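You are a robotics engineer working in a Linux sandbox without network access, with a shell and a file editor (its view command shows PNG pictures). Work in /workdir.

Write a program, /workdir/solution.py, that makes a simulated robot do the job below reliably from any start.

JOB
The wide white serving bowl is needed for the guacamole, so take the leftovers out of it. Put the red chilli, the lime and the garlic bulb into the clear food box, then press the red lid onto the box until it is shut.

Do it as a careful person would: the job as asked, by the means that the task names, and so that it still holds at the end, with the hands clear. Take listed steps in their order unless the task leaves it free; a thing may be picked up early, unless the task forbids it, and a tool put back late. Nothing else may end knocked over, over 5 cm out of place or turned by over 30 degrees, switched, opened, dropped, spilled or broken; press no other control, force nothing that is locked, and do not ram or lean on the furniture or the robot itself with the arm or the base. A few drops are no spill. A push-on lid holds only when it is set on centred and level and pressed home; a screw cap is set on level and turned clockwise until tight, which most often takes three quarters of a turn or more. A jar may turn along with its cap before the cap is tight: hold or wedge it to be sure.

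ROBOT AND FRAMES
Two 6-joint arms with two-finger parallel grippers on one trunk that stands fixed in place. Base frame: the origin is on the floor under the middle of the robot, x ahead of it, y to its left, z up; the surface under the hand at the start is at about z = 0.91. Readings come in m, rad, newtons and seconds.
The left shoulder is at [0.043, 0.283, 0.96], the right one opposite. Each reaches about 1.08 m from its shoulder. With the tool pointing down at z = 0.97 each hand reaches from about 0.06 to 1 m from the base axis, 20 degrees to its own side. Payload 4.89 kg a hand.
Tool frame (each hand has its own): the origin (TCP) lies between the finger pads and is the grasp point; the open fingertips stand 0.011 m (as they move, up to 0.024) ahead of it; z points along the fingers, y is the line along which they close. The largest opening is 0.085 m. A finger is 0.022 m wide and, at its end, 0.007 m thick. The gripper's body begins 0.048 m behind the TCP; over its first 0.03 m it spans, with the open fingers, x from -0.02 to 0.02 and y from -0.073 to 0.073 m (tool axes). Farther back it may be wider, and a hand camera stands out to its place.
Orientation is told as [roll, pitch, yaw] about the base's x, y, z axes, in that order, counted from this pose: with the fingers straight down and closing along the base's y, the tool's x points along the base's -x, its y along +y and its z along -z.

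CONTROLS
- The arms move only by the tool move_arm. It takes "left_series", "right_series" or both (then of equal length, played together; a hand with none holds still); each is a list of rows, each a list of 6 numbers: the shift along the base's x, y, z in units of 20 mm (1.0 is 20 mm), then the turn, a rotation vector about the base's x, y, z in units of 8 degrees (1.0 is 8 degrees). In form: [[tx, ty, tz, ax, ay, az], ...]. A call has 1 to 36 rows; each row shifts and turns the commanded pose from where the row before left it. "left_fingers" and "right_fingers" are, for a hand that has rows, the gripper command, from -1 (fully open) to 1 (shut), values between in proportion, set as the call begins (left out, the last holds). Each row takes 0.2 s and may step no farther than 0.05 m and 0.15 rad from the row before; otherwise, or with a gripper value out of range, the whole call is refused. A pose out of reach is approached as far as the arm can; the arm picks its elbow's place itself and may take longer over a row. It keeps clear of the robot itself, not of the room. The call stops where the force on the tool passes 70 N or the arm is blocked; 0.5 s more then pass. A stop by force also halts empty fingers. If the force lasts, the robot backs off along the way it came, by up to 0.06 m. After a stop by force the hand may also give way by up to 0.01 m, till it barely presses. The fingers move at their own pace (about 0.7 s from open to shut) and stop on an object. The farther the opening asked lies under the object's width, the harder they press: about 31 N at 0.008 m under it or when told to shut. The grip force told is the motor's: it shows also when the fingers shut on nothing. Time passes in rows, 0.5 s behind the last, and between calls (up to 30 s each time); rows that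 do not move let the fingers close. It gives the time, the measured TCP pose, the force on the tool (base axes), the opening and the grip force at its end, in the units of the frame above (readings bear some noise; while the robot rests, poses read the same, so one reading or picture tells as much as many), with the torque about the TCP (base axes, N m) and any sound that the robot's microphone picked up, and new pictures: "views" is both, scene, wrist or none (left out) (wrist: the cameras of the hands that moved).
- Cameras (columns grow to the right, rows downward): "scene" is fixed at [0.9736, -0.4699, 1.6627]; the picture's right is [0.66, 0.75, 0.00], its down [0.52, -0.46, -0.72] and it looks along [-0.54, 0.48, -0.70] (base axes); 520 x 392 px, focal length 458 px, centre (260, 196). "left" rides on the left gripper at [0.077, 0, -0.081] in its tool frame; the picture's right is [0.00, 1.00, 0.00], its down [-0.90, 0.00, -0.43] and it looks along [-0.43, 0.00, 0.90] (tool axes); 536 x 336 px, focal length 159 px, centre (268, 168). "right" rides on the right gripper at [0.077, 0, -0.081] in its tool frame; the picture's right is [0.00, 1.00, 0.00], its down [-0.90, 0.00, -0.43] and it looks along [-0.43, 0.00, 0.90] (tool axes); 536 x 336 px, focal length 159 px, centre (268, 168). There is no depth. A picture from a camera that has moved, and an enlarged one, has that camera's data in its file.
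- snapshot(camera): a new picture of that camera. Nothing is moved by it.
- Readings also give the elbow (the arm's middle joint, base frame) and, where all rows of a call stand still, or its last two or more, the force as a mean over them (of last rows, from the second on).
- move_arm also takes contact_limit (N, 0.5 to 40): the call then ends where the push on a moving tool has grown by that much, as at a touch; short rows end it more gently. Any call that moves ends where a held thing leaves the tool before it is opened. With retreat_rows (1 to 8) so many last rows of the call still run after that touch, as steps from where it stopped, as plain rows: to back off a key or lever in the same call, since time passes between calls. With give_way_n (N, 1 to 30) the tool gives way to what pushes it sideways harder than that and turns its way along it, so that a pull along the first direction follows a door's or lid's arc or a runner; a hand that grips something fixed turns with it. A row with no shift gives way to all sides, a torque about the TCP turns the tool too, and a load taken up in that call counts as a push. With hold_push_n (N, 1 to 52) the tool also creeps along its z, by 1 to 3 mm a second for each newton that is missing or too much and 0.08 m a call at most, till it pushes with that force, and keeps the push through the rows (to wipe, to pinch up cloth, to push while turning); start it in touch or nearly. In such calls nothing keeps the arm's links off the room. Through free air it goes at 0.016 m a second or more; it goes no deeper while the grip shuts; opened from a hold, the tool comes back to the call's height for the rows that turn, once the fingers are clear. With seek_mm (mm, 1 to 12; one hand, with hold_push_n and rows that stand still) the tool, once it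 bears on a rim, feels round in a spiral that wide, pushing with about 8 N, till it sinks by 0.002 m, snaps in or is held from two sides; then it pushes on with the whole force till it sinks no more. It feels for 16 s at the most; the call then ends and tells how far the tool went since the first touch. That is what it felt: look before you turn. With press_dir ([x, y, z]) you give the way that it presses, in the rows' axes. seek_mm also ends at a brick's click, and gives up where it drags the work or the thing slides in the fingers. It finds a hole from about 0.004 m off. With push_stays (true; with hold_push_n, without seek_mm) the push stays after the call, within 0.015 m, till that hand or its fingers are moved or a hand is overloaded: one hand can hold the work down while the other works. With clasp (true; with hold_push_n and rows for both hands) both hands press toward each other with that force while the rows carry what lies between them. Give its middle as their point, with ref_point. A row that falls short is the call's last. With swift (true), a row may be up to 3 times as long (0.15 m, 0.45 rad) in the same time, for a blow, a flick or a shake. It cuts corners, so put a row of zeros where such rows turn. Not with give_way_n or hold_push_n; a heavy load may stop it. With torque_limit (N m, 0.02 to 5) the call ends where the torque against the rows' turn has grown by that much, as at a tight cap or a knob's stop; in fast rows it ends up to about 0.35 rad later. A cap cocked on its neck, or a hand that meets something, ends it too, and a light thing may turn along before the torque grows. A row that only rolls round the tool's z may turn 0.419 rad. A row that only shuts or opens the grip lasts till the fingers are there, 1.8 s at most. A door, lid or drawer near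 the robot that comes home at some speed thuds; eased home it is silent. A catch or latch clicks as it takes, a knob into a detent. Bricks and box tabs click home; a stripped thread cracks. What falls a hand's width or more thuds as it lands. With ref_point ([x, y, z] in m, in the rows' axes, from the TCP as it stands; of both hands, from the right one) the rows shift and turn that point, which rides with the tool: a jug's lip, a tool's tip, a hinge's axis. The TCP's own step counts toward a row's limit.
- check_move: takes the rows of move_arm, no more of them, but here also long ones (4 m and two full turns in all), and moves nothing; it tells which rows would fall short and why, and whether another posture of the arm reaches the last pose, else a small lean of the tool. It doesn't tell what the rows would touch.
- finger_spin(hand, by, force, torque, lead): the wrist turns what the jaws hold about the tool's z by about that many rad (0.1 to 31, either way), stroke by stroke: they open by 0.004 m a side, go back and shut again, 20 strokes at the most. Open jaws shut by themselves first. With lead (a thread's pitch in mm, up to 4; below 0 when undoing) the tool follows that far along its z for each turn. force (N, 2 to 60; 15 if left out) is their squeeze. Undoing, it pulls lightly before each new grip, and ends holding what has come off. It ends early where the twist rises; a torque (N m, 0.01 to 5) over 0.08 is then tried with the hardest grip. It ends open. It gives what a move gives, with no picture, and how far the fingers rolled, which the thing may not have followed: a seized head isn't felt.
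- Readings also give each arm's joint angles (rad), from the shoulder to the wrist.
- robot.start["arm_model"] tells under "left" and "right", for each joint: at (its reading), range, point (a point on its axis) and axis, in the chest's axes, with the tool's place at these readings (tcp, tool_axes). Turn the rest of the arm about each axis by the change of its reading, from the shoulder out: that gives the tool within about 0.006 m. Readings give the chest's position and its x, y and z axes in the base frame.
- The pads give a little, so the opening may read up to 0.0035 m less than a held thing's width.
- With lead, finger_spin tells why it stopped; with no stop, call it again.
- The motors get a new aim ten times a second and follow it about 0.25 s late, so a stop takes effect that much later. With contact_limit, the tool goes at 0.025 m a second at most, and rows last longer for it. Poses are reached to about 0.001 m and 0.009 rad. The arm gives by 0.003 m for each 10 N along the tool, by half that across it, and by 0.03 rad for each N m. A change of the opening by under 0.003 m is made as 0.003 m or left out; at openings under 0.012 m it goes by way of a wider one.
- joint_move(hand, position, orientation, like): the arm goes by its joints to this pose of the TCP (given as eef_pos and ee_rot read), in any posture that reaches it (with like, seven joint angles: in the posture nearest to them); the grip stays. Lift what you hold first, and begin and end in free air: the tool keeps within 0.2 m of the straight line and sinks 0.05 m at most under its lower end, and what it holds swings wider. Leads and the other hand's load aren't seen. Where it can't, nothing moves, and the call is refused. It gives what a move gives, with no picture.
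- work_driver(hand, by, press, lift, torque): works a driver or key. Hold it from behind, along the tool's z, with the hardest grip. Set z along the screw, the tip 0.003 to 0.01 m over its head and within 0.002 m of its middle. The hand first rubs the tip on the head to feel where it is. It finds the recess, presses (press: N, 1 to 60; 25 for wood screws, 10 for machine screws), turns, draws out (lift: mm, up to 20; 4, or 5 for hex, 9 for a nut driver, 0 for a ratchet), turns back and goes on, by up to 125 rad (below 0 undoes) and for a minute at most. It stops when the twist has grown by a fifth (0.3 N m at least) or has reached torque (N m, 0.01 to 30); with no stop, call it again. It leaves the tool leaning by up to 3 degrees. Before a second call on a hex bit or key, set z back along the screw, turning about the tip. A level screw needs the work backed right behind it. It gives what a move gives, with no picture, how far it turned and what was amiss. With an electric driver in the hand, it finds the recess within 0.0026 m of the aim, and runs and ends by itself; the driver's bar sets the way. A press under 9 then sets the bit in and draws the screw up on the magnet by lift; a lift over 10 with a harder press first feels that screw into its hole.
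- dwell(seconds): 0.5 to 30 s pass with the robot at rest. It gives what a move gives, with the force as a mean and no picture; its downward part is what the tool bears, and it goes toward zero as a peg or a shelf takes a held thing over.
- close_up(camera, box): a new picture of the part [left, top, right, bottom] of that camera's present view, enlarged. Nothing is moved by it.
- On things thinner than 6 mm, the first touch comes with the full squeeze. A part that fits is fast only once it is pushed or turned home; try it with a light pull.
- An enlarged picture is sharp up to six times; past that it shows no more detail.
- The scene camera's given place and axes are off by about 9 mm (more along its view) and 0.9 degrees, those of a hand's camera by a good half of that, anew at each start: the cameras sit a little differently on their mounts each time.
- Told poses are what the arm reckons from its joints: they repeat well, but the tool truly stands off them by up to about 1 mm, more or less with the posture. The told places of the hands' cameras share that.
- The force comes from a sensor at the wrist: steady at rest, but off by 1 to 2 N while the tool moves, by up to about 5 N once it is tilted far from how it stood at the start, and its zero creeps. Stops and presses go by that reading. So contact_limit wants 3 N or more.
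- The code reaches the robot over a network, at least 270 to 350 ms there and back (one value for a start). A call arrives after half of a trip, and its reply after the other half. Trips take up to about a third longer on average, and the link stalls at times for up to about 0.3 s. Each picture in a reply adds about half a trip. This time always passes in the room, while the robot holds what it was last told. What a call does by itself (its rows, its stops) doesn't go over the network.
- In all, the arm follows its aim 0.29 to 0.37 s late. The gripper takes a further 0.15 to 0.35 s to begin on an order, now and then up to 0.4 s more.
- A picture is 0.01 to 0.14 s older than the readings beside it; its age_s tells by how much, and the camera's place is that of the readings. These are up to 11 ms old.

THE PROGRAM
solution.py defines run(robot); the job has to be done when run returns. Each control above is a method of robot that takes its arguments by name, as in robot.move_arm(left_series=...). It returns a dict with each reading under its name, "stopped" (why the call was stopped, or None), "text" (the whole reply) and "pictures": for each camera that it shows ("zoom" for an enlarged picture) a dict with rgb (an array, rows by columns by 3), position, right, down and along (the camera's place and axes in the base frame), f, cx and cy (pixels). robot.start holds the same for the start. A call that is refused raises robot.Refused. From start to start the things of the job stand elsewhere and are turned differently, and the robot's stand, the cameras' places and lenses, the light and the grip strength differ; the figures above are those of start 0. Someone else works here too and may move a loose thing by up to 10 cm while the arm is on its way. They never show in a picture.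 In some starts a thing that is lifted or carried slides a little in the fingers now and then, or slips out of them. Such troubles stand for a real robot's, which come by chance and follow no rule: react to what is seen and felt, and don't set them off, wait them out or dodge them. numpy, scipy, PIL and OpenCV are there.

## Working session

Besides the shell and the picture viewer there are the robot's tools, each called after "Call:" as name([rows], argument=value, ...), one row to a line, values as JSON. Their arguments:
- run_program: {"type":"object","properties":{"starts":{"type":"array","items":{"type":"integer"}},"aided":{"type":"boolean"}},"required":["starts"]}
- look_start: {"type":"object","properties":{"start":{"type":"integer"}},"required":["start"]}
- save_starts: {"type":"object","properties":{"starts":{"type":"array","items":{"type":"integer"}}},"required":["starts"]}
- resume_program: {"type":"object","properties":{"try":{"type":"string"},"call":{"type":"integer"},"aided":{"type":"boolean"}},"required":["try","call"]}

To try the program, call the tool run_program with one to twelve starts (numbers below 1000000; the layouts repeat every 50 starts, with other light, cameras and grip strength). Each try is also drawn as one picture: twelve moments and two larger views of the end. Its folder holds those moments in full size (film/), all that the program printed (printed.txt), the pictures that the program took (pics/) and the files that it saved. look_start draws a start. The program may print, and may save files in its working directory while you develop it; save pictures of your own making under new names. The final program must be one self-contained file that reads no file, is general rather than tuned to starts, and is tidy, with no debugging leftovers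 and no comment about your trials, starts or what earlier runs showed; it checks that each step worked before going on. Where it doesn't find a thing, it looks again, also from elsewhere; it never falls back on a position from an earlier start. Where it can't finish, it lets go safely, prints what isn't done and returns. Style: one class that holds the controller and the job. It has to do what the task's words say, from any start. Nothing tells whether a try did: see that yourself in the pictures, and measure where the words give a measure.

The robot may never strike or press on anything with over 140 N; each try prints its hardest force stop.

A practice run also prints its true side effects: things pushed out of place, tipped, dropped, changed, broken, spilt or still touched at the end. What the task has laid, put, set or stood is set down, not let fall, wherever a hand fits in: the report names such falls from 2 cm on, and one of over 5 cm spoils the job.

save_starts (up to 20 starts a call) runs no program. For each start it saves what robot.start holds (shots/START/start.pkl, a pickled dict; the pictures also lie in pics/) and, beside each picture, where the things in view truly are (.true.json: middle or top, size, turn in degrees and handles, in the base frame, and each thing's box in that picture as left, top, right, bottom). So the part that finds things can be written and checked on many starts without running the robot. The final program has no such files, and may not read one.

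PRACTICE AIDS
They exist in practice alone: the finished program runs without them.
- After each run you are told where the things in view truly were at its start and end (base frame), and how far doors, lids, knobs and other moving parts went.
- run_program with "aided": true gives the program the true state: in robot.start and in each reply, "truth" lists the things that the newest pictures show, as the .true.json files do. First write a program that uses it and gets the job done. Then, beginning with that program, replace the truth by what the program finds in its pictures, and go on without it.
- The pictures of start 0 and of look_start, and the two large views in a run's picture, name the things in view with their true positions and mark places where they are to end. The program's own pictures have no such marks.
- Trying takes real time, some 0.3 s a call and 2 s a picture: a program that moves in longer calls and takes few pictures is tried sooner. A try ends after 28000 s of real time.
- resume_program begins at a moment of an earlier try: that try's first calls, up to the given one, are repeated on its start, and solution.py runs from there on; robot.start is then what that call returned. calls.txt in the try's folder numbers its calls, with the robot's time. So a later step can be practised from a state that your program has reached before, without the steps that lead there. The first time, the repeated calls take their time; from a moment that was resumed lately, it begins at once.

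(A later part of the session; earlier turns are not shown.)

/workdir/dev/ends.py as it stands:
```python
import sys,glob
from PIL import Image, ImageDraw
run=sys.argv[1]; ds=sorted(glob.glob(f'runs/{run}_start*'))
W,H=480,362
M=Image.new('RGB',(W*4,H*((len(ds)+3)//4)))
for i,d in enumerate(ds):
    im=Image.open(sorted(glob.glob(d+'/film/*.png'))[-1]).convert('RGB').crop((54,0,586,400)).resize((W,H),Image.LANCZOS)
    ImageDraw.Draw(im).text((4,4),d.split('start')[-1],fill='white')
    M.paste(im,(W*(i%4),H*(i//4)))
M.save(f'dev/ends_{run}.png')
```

Call:
resume_program(try="093_start211", call=144, aided=true)

```text
start 211: the program ran to its end; ended at 337 s after 3 calls; force stops 0; side effects: none; picture: runs/096_start211/film.png
truly, at the start (base frame, m): chilli middle [0.744, 0.254, 0.928], turned -108.0 degrees; food box middle [0.57, 0.022, 0.94], turned 85.0 degrees; lime middle [0.715, 0.277, 0.941], turned -34.0 degrees; garlic bulb middle [0.695, 0.233, 0.948], turned -41.0 degrees; lid middle [0.593, -0.16, 0.918], turned -90.0 degrees; serving bowl middle [0.74, 0.25, 0.96], turned -90.0 degrees
truly, at the end (base frame, m): chilli middle [0.593, 0.01, 0.921], turned -93.0 degrees; food box middle [0.57, 0.015, 0.94], turned 86.0 degrees; lid middle [0.57, 0.015, 0.969], turned -94.0 degrees; serving bowl middle [0.74, 0.25, 0.96], turned -90.0 degrees; third worktop cupboard drawer middle [0.685, 0.16, 0.761], slid to 0.0 (shut 0.0, open 0.34); black phone middle [0.878, -0.204, 0.914], turned -85.0 degrees; potato masher middle [0.76, 0.62, 0.94], turned -90.0 degrees; fourth worktop cupboard drawer middle [0.685, -0.32, 0.761], slid to 0.0 (shut 0.0, open 0.34)
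truly, parts that move: third worktop cupboard drawer slides from 0 (shut) to 340 (open) mm: 0 at the start, 0 to 0 on the way, 0 at the end; fourth worktop cupboard drawer slides from 0 (shut) to 340 (open) mm: 0 at the start, 0 to 0 on the way, 0 at the end
[('food box', [0.57, 0.015, 0.94], 86.0, 0), ('lid', [0.57, 0.015, 0.969], -94.0, 0)]
[('food box', [0.57, 0.015, 0.94], 86.0, 0), ('lid', [0.57, 0.015, 0.969], -94.0, 0)]
```

Call:
resume_program(try="093_start208", call=157, aided=true)

```text
start 208: the program ran to its end; ended at 342 s after 3 calls; force stops 0; side effects: none; picture: runs/097_start208/film.png
truly, at the start (base frame, m): chilli middle [0.694, 0.154, 0.928], turned -108.0 degrees; food box middle [0.498, -0.096, 0.94], turned 4.0 degrees; lime middle [0.665, 0.177, 0.941], turned -34.0 degrees; garlic bulb middle [0.645, 0.133, 0.948], turned -41.0 degrees; serving bowl middle [0.69, 0.15, 0.96], turned -90.0 degrees; lid middle [0.63, -0.322, 0.918], turned -90.0 degrees
truly, at the end (base frame, m): food box middle [0.498, -0.096, 0.94], turned 4.0 degrees; garlic bulb middle [0.536, -0.092, 0.943], turned 70.0 degrees; lid middle [0.498, -0.096, 0.969], turned 4.0 degrees; serving bowl middle [0.69, 0.15, 0.96], turned -90.0 degrees; third worktop cupboard drawer middle [0.635, 0.06, 0.761], slid to 0.0 (shut 0.0, open 0.34); potato masher middle [0.71, 0.52, 0.94], turned -90.0 degrees; black phone middle [0.828, -0.304, 0.914], turned -85.0 degrees
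truly, parts that move: third worktop cupboard drawer slides from 0 (shut) to 340 (open) mm: 0 at the start, 0 to 0 on the way, 0 at the end
[('food box', [0.498, -0.096, 0.94], 4.0, 0), ('lid', [0.498, -0.096, 0.969], 4.0, 0)]
[('food box', [0.498, -0.096, 0.94], 4.0, 0), ('lid', [0.498, -0.096, 0.969], 4.0, 0)]
```

```bash
cd /workdir && cp main.py solution.py && cmp solution.py main_093.py && echo restored
```

```text
restored
```

Call:
run_program(starts=[212,213,214,215,216,217,218,219,220,221,222,223])

```text
start 212: the program ran to its end; ended at 320 s after 135 calls; force stops 0; side effects: none; picture: runs/098_start212/film.png
truly, at the start (base frame, m): chilli middle [0.744, 0.254, 0.928], turned -108.0 degrees; food box middle [0.547, -0.1, 0.94], turned 101.0 degrees; lime middle [0.715, 0.277, 0.941], turned -34.0 degrees; garlic bulb middle [0.695, 0.233, 0.948], turned -41.0 degrees
truly, at the end (base frame, m): chilli middle [0.574, -0.1, 0.923], turned -78.0 degrees; food box middle [0.551, -0.104, 0.94], turned 100.0 degrees; lime middle [0.55, -0.134, 0.938], turned -148.0 degrees; garlic bulb middle [0.54, -0.082, 0.94], turned -34.0 degrees; potato masher middle [0.76, 0.62, 0.94], turned -90.0 degrees
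truly, parts that move: fourth worktop cupboard drawer slides from 0 (shut) to 340 (open) mm: 0 at the start, 0 to 0 on the way, 0 at the end; third worktop cupboard drawer slides from 0 (shut) to 340 (open) mm: 0 at the start, 0 to 0 on the way, 0 at the end
The chilli, the lime and the garlic bulb are in the box, and its lid is shut.

start 213: the program ran to its end; ended at 361 s after 151 calls; force stops 0; side effects: none; picture: runs/098_start213/film.png
truly, at the start (base frame, m): chilli middle [0.644, 0.254, 0.928], turned -108.0 degrees; food box middle [0.437, 0.168, 0.94], turned -83.0 degrees; lime middle [0.615, 0.277, 0.941], turned -34.0 degrees; garlic bulb middle [0.595, 0.233, 0.948], turned -41.0 degrees; lid middle [0.459, -0.16, 0.918], turned -90.0 degrees; serving bowl middle [0.64, 0.25, 0.96], turned -90.0 degrees
truly, at the end (base frame, m): food box middle [0.438, 0.159, 0.94], turned -81.0 degrees; garlic bulb middle [0.426, 0.19, 0.94], turned 2.0 degrees; potato masher middle [0.66, 0.62, 0.94], turned -90.0 degrees; serving bowl middle [0.64, 0.25, 0.96], turned -90.0 degrees
The chilli, the lime and the garlic bulb are in the box, and its lid is shut.

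start 214: the program ran to its end; ended at 360 s after 157 calls; force stops 0; side effects: none; picture: runs/098_start214/film.png
truly, at the start (base frame, m): chilli middle [0.694, 0.204, 0.928], turned -108.0 degrees; food box middle [0.688, -0.016, 0.94], turned 175.0 degrees; lime middle [0.665, 0.227, 0.941], turned -34.0 degrees; garlic bulb middle [0.645, 0.183, 0.948], turned -41.0 degrees; serving bowl middle [0.69, 0.2, 0.96], turned -90.0 degrees; potato masher middle [0.71, 0.57, 0.94], turned -90.0 degrees
truly, at the end (base frame, m): chilli middle [0.683, 0.008, 0.921], turned 3.0 degrees; food box middle [0.687, -0.016, 0.94], turned 175.0 degrees; lime middle [0.733, -0.027, 0.938], turned 65.0 degrees; garlic bulb middle [0.681, -0.022, 0.94], turned 41.0 degrees; potato masher middle [0.71, 0.57, 0.94], turned -90.0 degrees
truly, parts that move: fourth worktop cupboard drawer slides from 0 (shut) to 340 (open) mm: 0 at the start, 0 to 0 on the way, 0 at the end; third worktop cupboard drawer slides from 0 (shut) to 340 (open) mm: 0 at the start, 0 to 0 on the way, 0 at the end
The chilli, the lime and the garlic bulb are in the box, and its lid is shut.

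start 215: the program ran to its end; ended at 375 s after 164 calls; force stops 0; side effects: none; picture: runs/098_start215/film.png
truly, at the start (base frame, m): chilli middle [0.694, 0.154, 0.928], turned -108.0 degrees; food box middle [0.746, -0.08, 0.94], turned 96.0 degrees; lime middle [0.665, 0.177, 0.941], turned -34.0 degrees; garlic bulb middle [0.645, 0.133, 0.948], turned -41.0 degrees; serving bowl middle [0.69, 0.15, 0.96], turned -90.0 degrees; lid middle [0.466, -0.26, 0.918], turned -90.0 degrees; potato masher middle [0.71, 0.52, 0.94], turned -90.0 degrees
truly, at the end (base frame, m): chilli middle [0.726, -0.078, 0.923], turned 105.0 degrees; food box middle [0.747, -0.071, 0.94], turned 97.0 degrees; lime middle [0.75, -0.044, 0.938], turned 7.0 degrees; garlic bulb middle [0.754, -0.096, 0.943], turned -178.0 degrees; potato masher middle [0.71, 0.52, 0.94], turned -90.0 degrees
The lid slipped out of the fingers.
The lid slipped out of the fingers.
The chilli, the lime and the garlic bulb are in the box, and its lid is shut.

start 216: the program ran to its end; ended at 301 s after 135 calls; force stops 0; side effects: none; picture: runs/098_start216/film.png
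truly, at the start (base frame, m): chilli middle [0.644, 0.204, 0.928], turned -108.0 degrees; food box middle [0.579, -0.05, 0.94], turned -3.0 degrees; lime middle [0.615, 0.227, 0.941], turned -34.0 degrees; garlic bulb middle [0.595, 0.183, 0.948], turned -41.0 degrees; lid middle [0.492, -0.21, 0.918], turned -90.0 degrees; serving bowl middle [0.64, 0.2, 0.96], turned -90.0 degrees
truly, at the end (base frame, m): chilli middle [0.574, -0.071, 0.922], turned -178.0 degrees; food box middle [0.572, -0.049, 0.94], turned -3.0 degrees; lime middle [0.547, -0.041, 0.938], turned 95.0 degrees; garlic bulb middle [0.597, -0.044, 0.94], turned -135.0 degrees; potato masher middle [0.66, 0.57, 0.94], turned -90.0 degrees; fork middle [0.74, 0.57, 0.921], turned -90.0 degrees
The chilli, the lime and the garlic bulb are in the box, and its lid is shut.

start 217: the program ran to its end; ended at 377 s after 168 calls; force stops 0; side effects: none; picture: runs/098_start217/film.png
truly, at the start (base frame, m): chilli middle [0.694, 0.204, 0.928], turned -108.0 degrees; food box middle [0.565, -0.048, 0.94], turned 64.0 degrees; lime middle [0.665, 0.227, 0.941], turned -34.0 degrees; garlic bulb middle [0.645, 0.183, 0.948], turned -41.0 degrees; serving bowl middle [0.69, 0.2, 0.96], turned -90.0 degrees
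truly, at the end (base frame, m): chilli middle [0.592, -0.053, 0.923], turned -113.0 degrees; food box middle [0.568, -0.049, 0.94], turned 64.0 degrees; lime middle [0.546, -0.077, 0.942], turned -23.0 degrees; garlic bulb middle [0.571, -0.029, 0.94], turned -65.0 degrees; potato masher middle [0.71, 0.57, 0.94], turned -90.0 degrees
truly, parts that move: fourth worktop cupboard drawer slides from 0 (shut) to 340 (open) mm: 0 at the start, 0 to 0 on the way, 0 at the end; third worktop cupboard drawer slides from 0 (shut) to 340 (open) mm: 0 at the start, 0 to 0 on the way, 0 at the end
The lid slipped out of the fingers.
The chilli, the lime and the garlic bulb are in the box, and its lid is shut.

start 218: the program ran to its end; ended at 366 s after 161 calls; force stops 0; side effects: none; picture: runs/098_start218/film.png
truly, at the start (base frame, m): chilli middle [0.644, 0.204, 0.928], turned -108.0 degrees; food box middle [0.523, -0.12, 0.94], turned -83.0 degrees; lime middle [0.615, 0.227, 0.941], turned -34.0 degrees; garlic bulb middle [0.595, 0.183, 0.948], turned -41.0 degrees; serving bowl middle [0.64, 0.2, 0.96], turned -90.0 degrees
truly, at the end (base frame, m): chilli middle [0.546, -0.116, 0.921], turned -78.0 degrees; food box middle [0.523, -0.12, 0.94], turned -83.0 degrees; lime middle [0.522, -0.154, 0.937], turned -152.0 degrees; garlic bulb middle [0.513, -0.099, 0.94], turned 1.0 degrees; potato masher middle [0.66, 0.57, 0.94], turned -90.0 degrees; fork middle [0.74, 0.57, 0.921], turned -90.0 degrees
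The lid slipped out of the fingers.
The chilli, the lime and the garlic bulb are in the box, and its lid is shut.

start 219: the program ran to its end; ended at 314 s after 142 calls; force stops 0; side effects: none; picture: runs/098_start219/film.png
truly, at the start (base frame, m): chilli middle [0.694, 0.204, 0.928], turned -108.0 degrees; food box middle [0.69, -0.049, 0.94], turned -166.0 degrees; lime middle [0.665, 0.227, 0.941], turned -34.0 degrees; garlic bulb middle [0.645, 0.183, 0.948], turned -41.0 degrees; serving bowl middle [0.69, 0.2, 0.96], turned -90.0 degrees
truly, at the end (base frame, m): chilli middle [0.689, -0.075, 0.921], turned -164.0 degrees; food box middle [0.685, -0.051, 0.94], turned -166.0 degrees; lime middle [0.654, -0.053, 0.938], turned 106.0 degrees; garlic bulb middle [0.718, -0.046, 0.944], turned 84.0 degrees; potato masher middle [0.71, 0.57, 0.94], turned -90.0 degrees
truly, parts that move: third worktop cupboard drawer slides from 0 (shut) to 340 (open) mm: 0 at the start, 0 to 0 on the way, 0 at the end; fourth worktop cupboard drawer slides from 0 (shut) to 340 (open) mm: 0 at the start, 0 to 0 on the way, 0 at the end
The chilli, the lime and the garlic bulb are in the box, and its lid is shut.

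start 220: the program ran to its end; ended at 308 s after 146 calls; force stops 0; side effects: none; picture: runs/098_start220/film.png
truly, at the start (base frame, m): chilli middle [0.644, 0.204, 0.928], turned -108.0 degrees; food box middle [0.559, -0.085, 0.94], turned -109.0 degrees; lime middle [0.615, 0.227, 0.941], turned -34.0 degrees; garlic bulb middle [0.595, 0.183, 0.948], turned -41.0 degrees; lid middle [0.58, -0.379, 0.918], turned -90.0 degrees; serving bowl middle [0.64, 0.2, 0.96], turned -90.0 degrees
truly, at the end (base frame, m): chilli middle [0.582, -0.087, 0.921], turned -104.0 degrees; food box middle [0.557, -0.085, 0.94], turned -109.0 degrees; lime middle [0.541, -0.116, 0.937], turned -23.0 degrees; garlic bulb middle [0.557, -0.065, 0.94], turned -36.0 degrees; potato masher middle [0.66, 0.57, 0.94], turned -90.0 degrees; fork middle [0.74, 0.57, 0.921], turned -90.0 degrees
The lid slipped out of the fingers.
The chilli, the lime and the garlic bulb are in the box, and its lid is shut.

start 221: the program ran to its end; ended at 432 s after 173 calls; force stops 0; side effects: none; picture: runs/098_start221/film.png
truly, at the start (base frame, m): chilli middle [0.744, 0.154, 0.928], turned -108.0 degrees; food box middle [0.8, -0.128, 0.94], turned 10.0 degrees; lime middle [0.715, 0.177, 0.941], turned -34.0 degrees; garlic bulb middle [0.695, 0.133, 0.948], turned -41.0 degrees; lid middle [0.649, -0.26, 0.918], turned -90.0 degrees
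truly, at the end (base frame, m): chilli middle [0.794, -0.107, 0.921], turned 9.0 degrees; food box middle [0.799, -0.13, 0.94], turned 10.0 degrees; lime middle [0.834, -0.132, 0.938], turned -31.0 degrees; garlic bulb middle [0.759, -0.126, 0.937], turned -83.0 degrees; potato masher middle [0.76, 0.52, 0.94], turned -90.0 degrees
The lid slipped out of the fingers.
The chilli, the lime and the garlic bulb are in the box, and its lid is shut.

start 222: the program ran to its end; ended at 318 s after 135 calls; force stops 0; side effects: none; picture: runs/098_start222/film.png
truly, at the start (base frame, m): chilli middle [0.644, 0.204, 0.928], turned -108.0 degrees; food box middle [0.742, -0.067, 0.94], turned 68.0 degrees; lime middle [0.615, 0.227, 0.941], turned -34.0 degrees; garlic bulb middle [0.595, 0.183, 0.948], turned -41.0 degrees; lid middle [0.58, -0.171, 0.918], turned -90.0 degrees; serving bowl middle [0.64, 0.2, 0.96], turned -90.0 degrees
truly, at the end (base frame, m): chilli middle [0.762, -0.087, 0.922], turned -114.0 degrees; food box middle [0.741, -0.075, 0.94], turned 68.0 degrees; lime middle [0.723, -0.1, 0.937], turned 9.0 degrees; garlic bulb middle [0.747, -0.048, 0.946], turned -60.0 degrees; potato masher middle [0.66, 0.57, 0.94], turned -90.0 degrees; fork middle [0.74, 0.57, 0.921], turned -90.0 degrees
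The chilli, the lime and the garlic bulb are in the box, and its lid is shut.

start 223: the program ran to its end; ended at 353 s after 157 calls; force stops 0; side effects: none; picture: runs/098_start223/film.png
truly, at the start (base frame, m): chilli middle [0.694, 0.204, 0.928], turned -108.0 degrees; food box middle [0.529, -0.097, 0.94], turned -169.0 degrees; lime middle [0.665, 0.227, 0.941], turned -34.0 degrees; garlic bulb middle [0.645, 0.183, 0.948], turned -41.0 degrees; serving bowl middle [0.69, 0.2, 0.96], turned -90.0 degrees
truly, at the end (base frame, m): chilli middle [0.532, -0.122, 0.921], turned -169.0 degrees; food box middle [0.53, -0.097, 0.94], turned -169.0 degrees; lime middle [0.491, -0.098, 0.938], turned 83.0 degrees; garlic bulb middle [0.571, -0.091, 0.943], turned 86.0 degrees; potato masher middle [0.71, 0.57, 0.94], turned -90.0 degrees
truly, parts that move: fourth worktop cupboard drawer slides from 0 (shut) to 340 (open) mm: 0 at the start, 0 to 0 on the way, 0 at the end; third worktop cupboard drawer slides from 0 (shut) to 340 (open) mm: 0 at the start, 0 to 0 on the way, 0 at the end
The chilli, the lime and the garlic bulb are in the box, and its lid is shut.
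```

```bash
cd /workdir && python3 dev/ends.py 098; cmp solution.py main_093.py && echo same
```

```text
same
```

View /workdir/dev/ends_098.png

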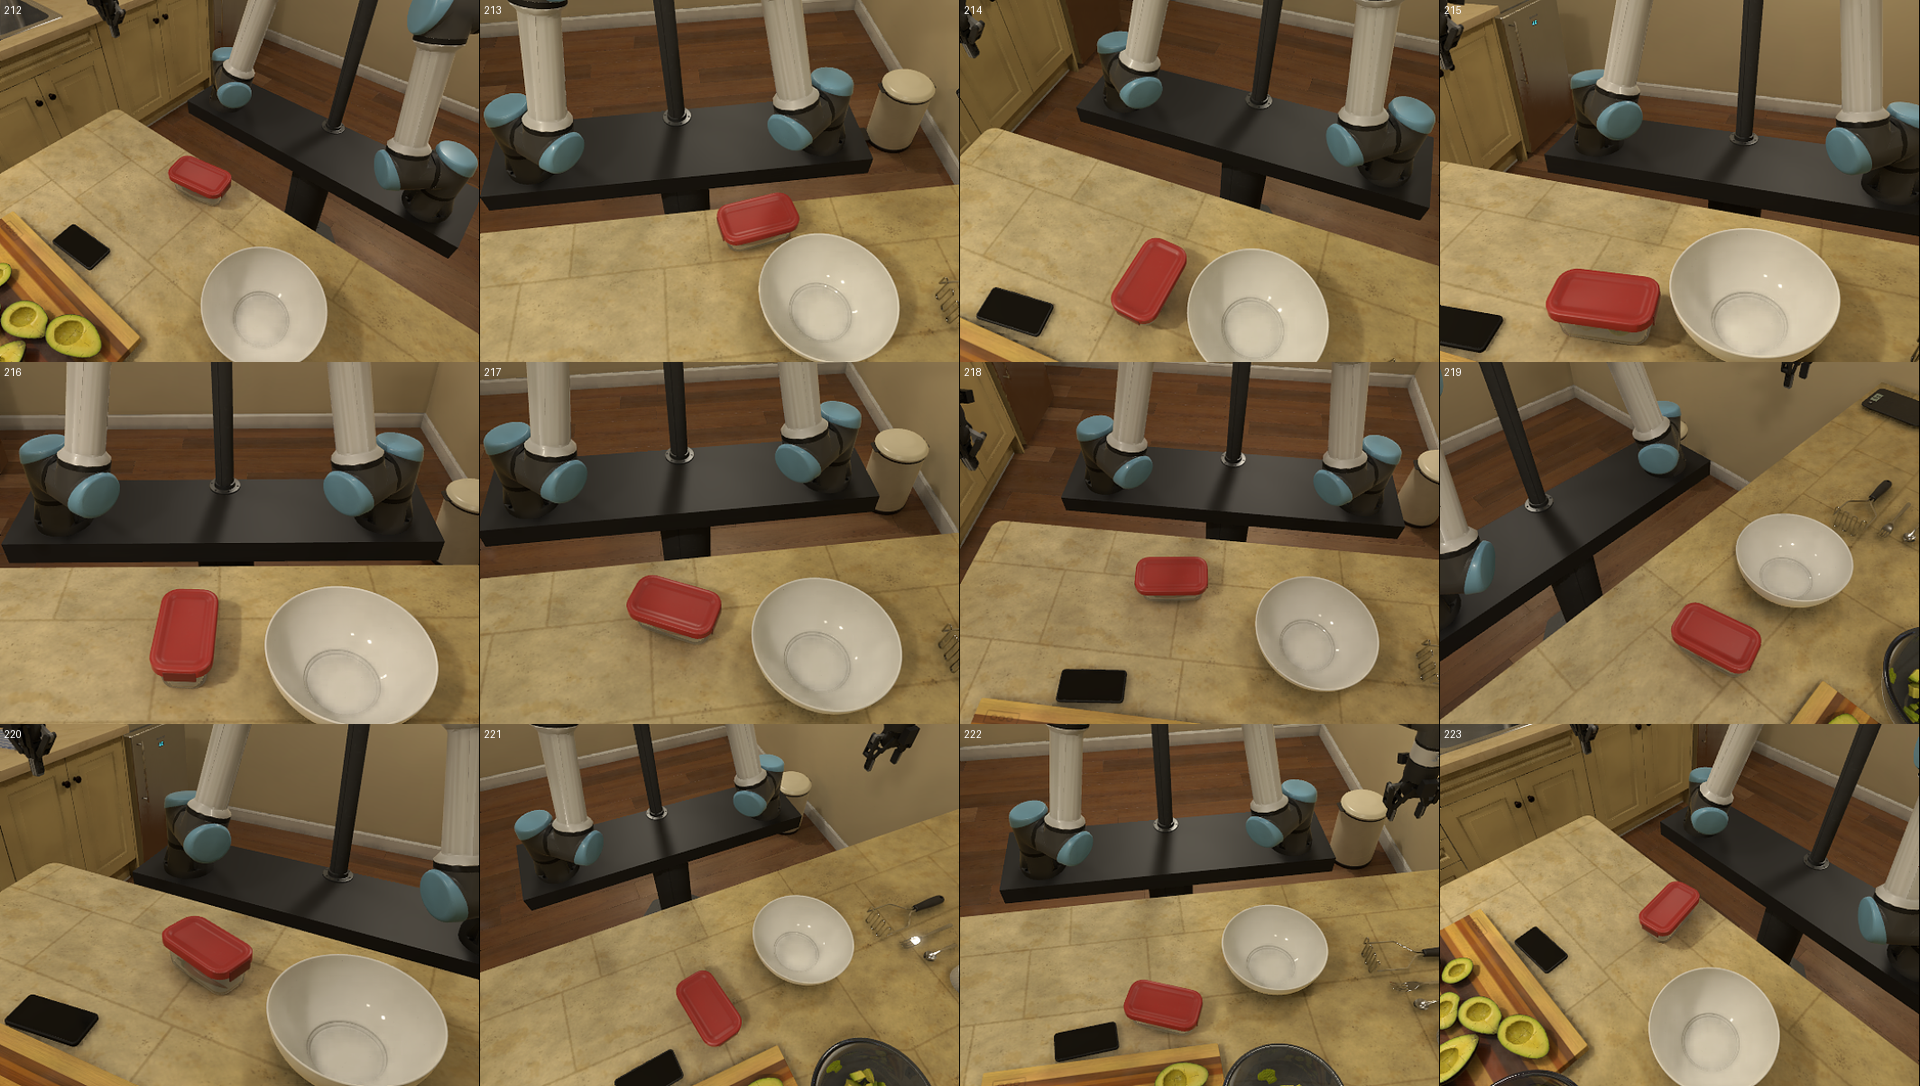

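View /workdir/runs/098_start213/film.png

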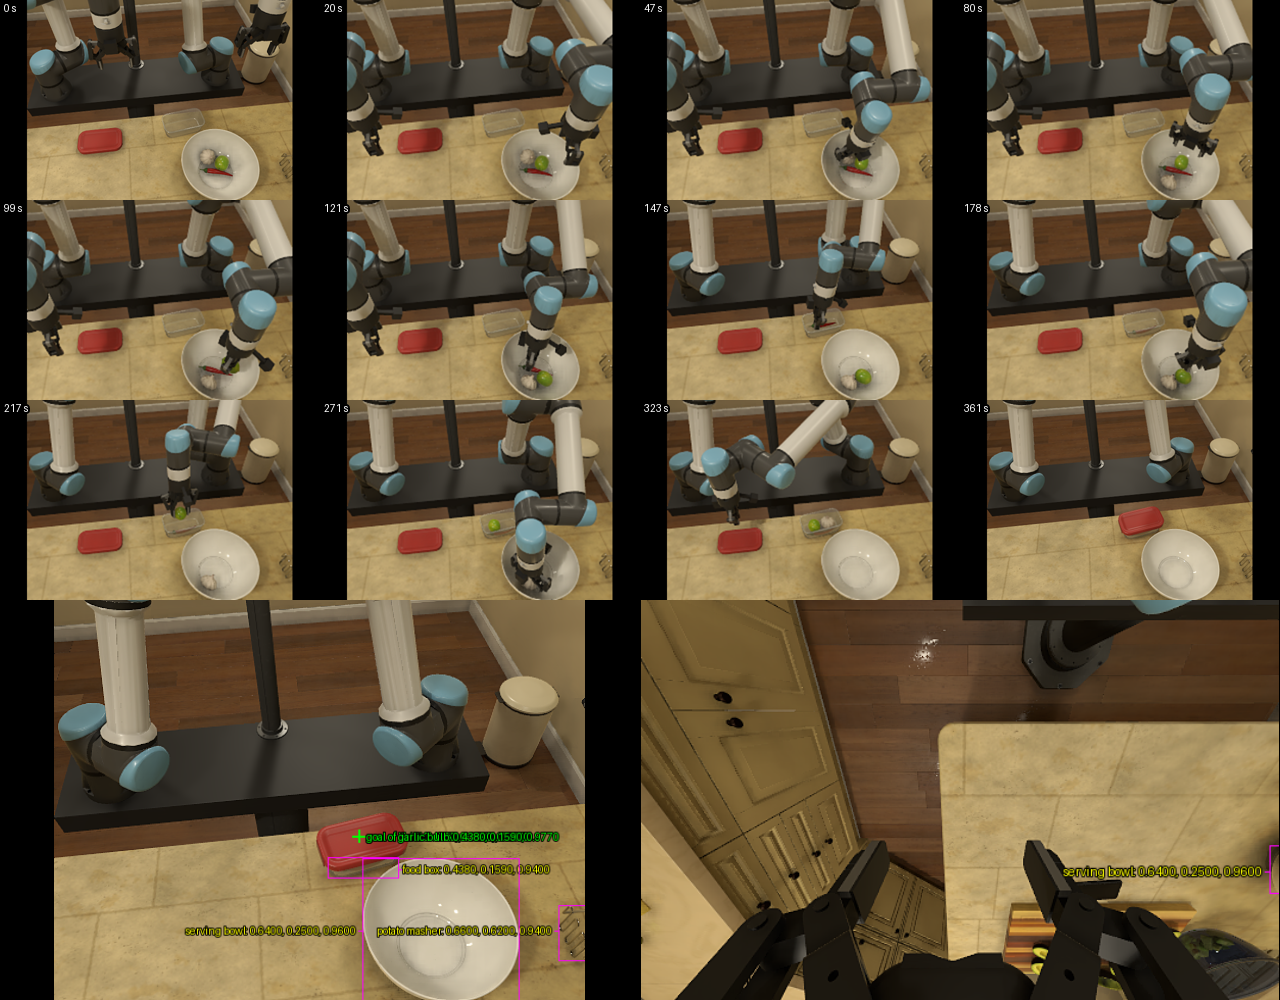

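```bash
cd /workdir && python3 -m py_compile solution.py && cmp solution.py main_093.py && echo final-ok; grep -c "^class " solution.py; grep -n "^class \|^def \|^import\|^from" solution.py; echo "slips:"; grep -c slipped runs/093_*/printed.txt runs/098_*/printed.txt | grep -v ":0"; cat runs/093_*/printed.txt runs/098_*/printed.txt | sort | uniq -c
```

```text
final-ok
1
5:from itertools import combinations, product
6:from types import SimpleNamespace as Record
8:import cv2
9:import numpy as np
10:from numpy.linalg import norm
11:from scipy.ndimage import binary_fill_holes
12:from scipy.optimize import least_squares
13:from scipy.spatial.transform import Rotation
86:class LeftoverPacker:
1505:def run(robot):
slips:
runs/093_start208/printed.txt:2
runs/093_start209/printed.txt:1
runs/093_start211/printed.txt:1
runs/098_start215/printed.txt:2
runs/098_start217/printed.txt:1
runs/098_start218/printed.txt:1
runs/098_start220/printed.txt:1
runs/098_start221/printed.txt:1
     24 The chilli, the lime and the garlic bulb are in the box, and its lid is shut.
     10 The lid slipped out of the fingers.
```

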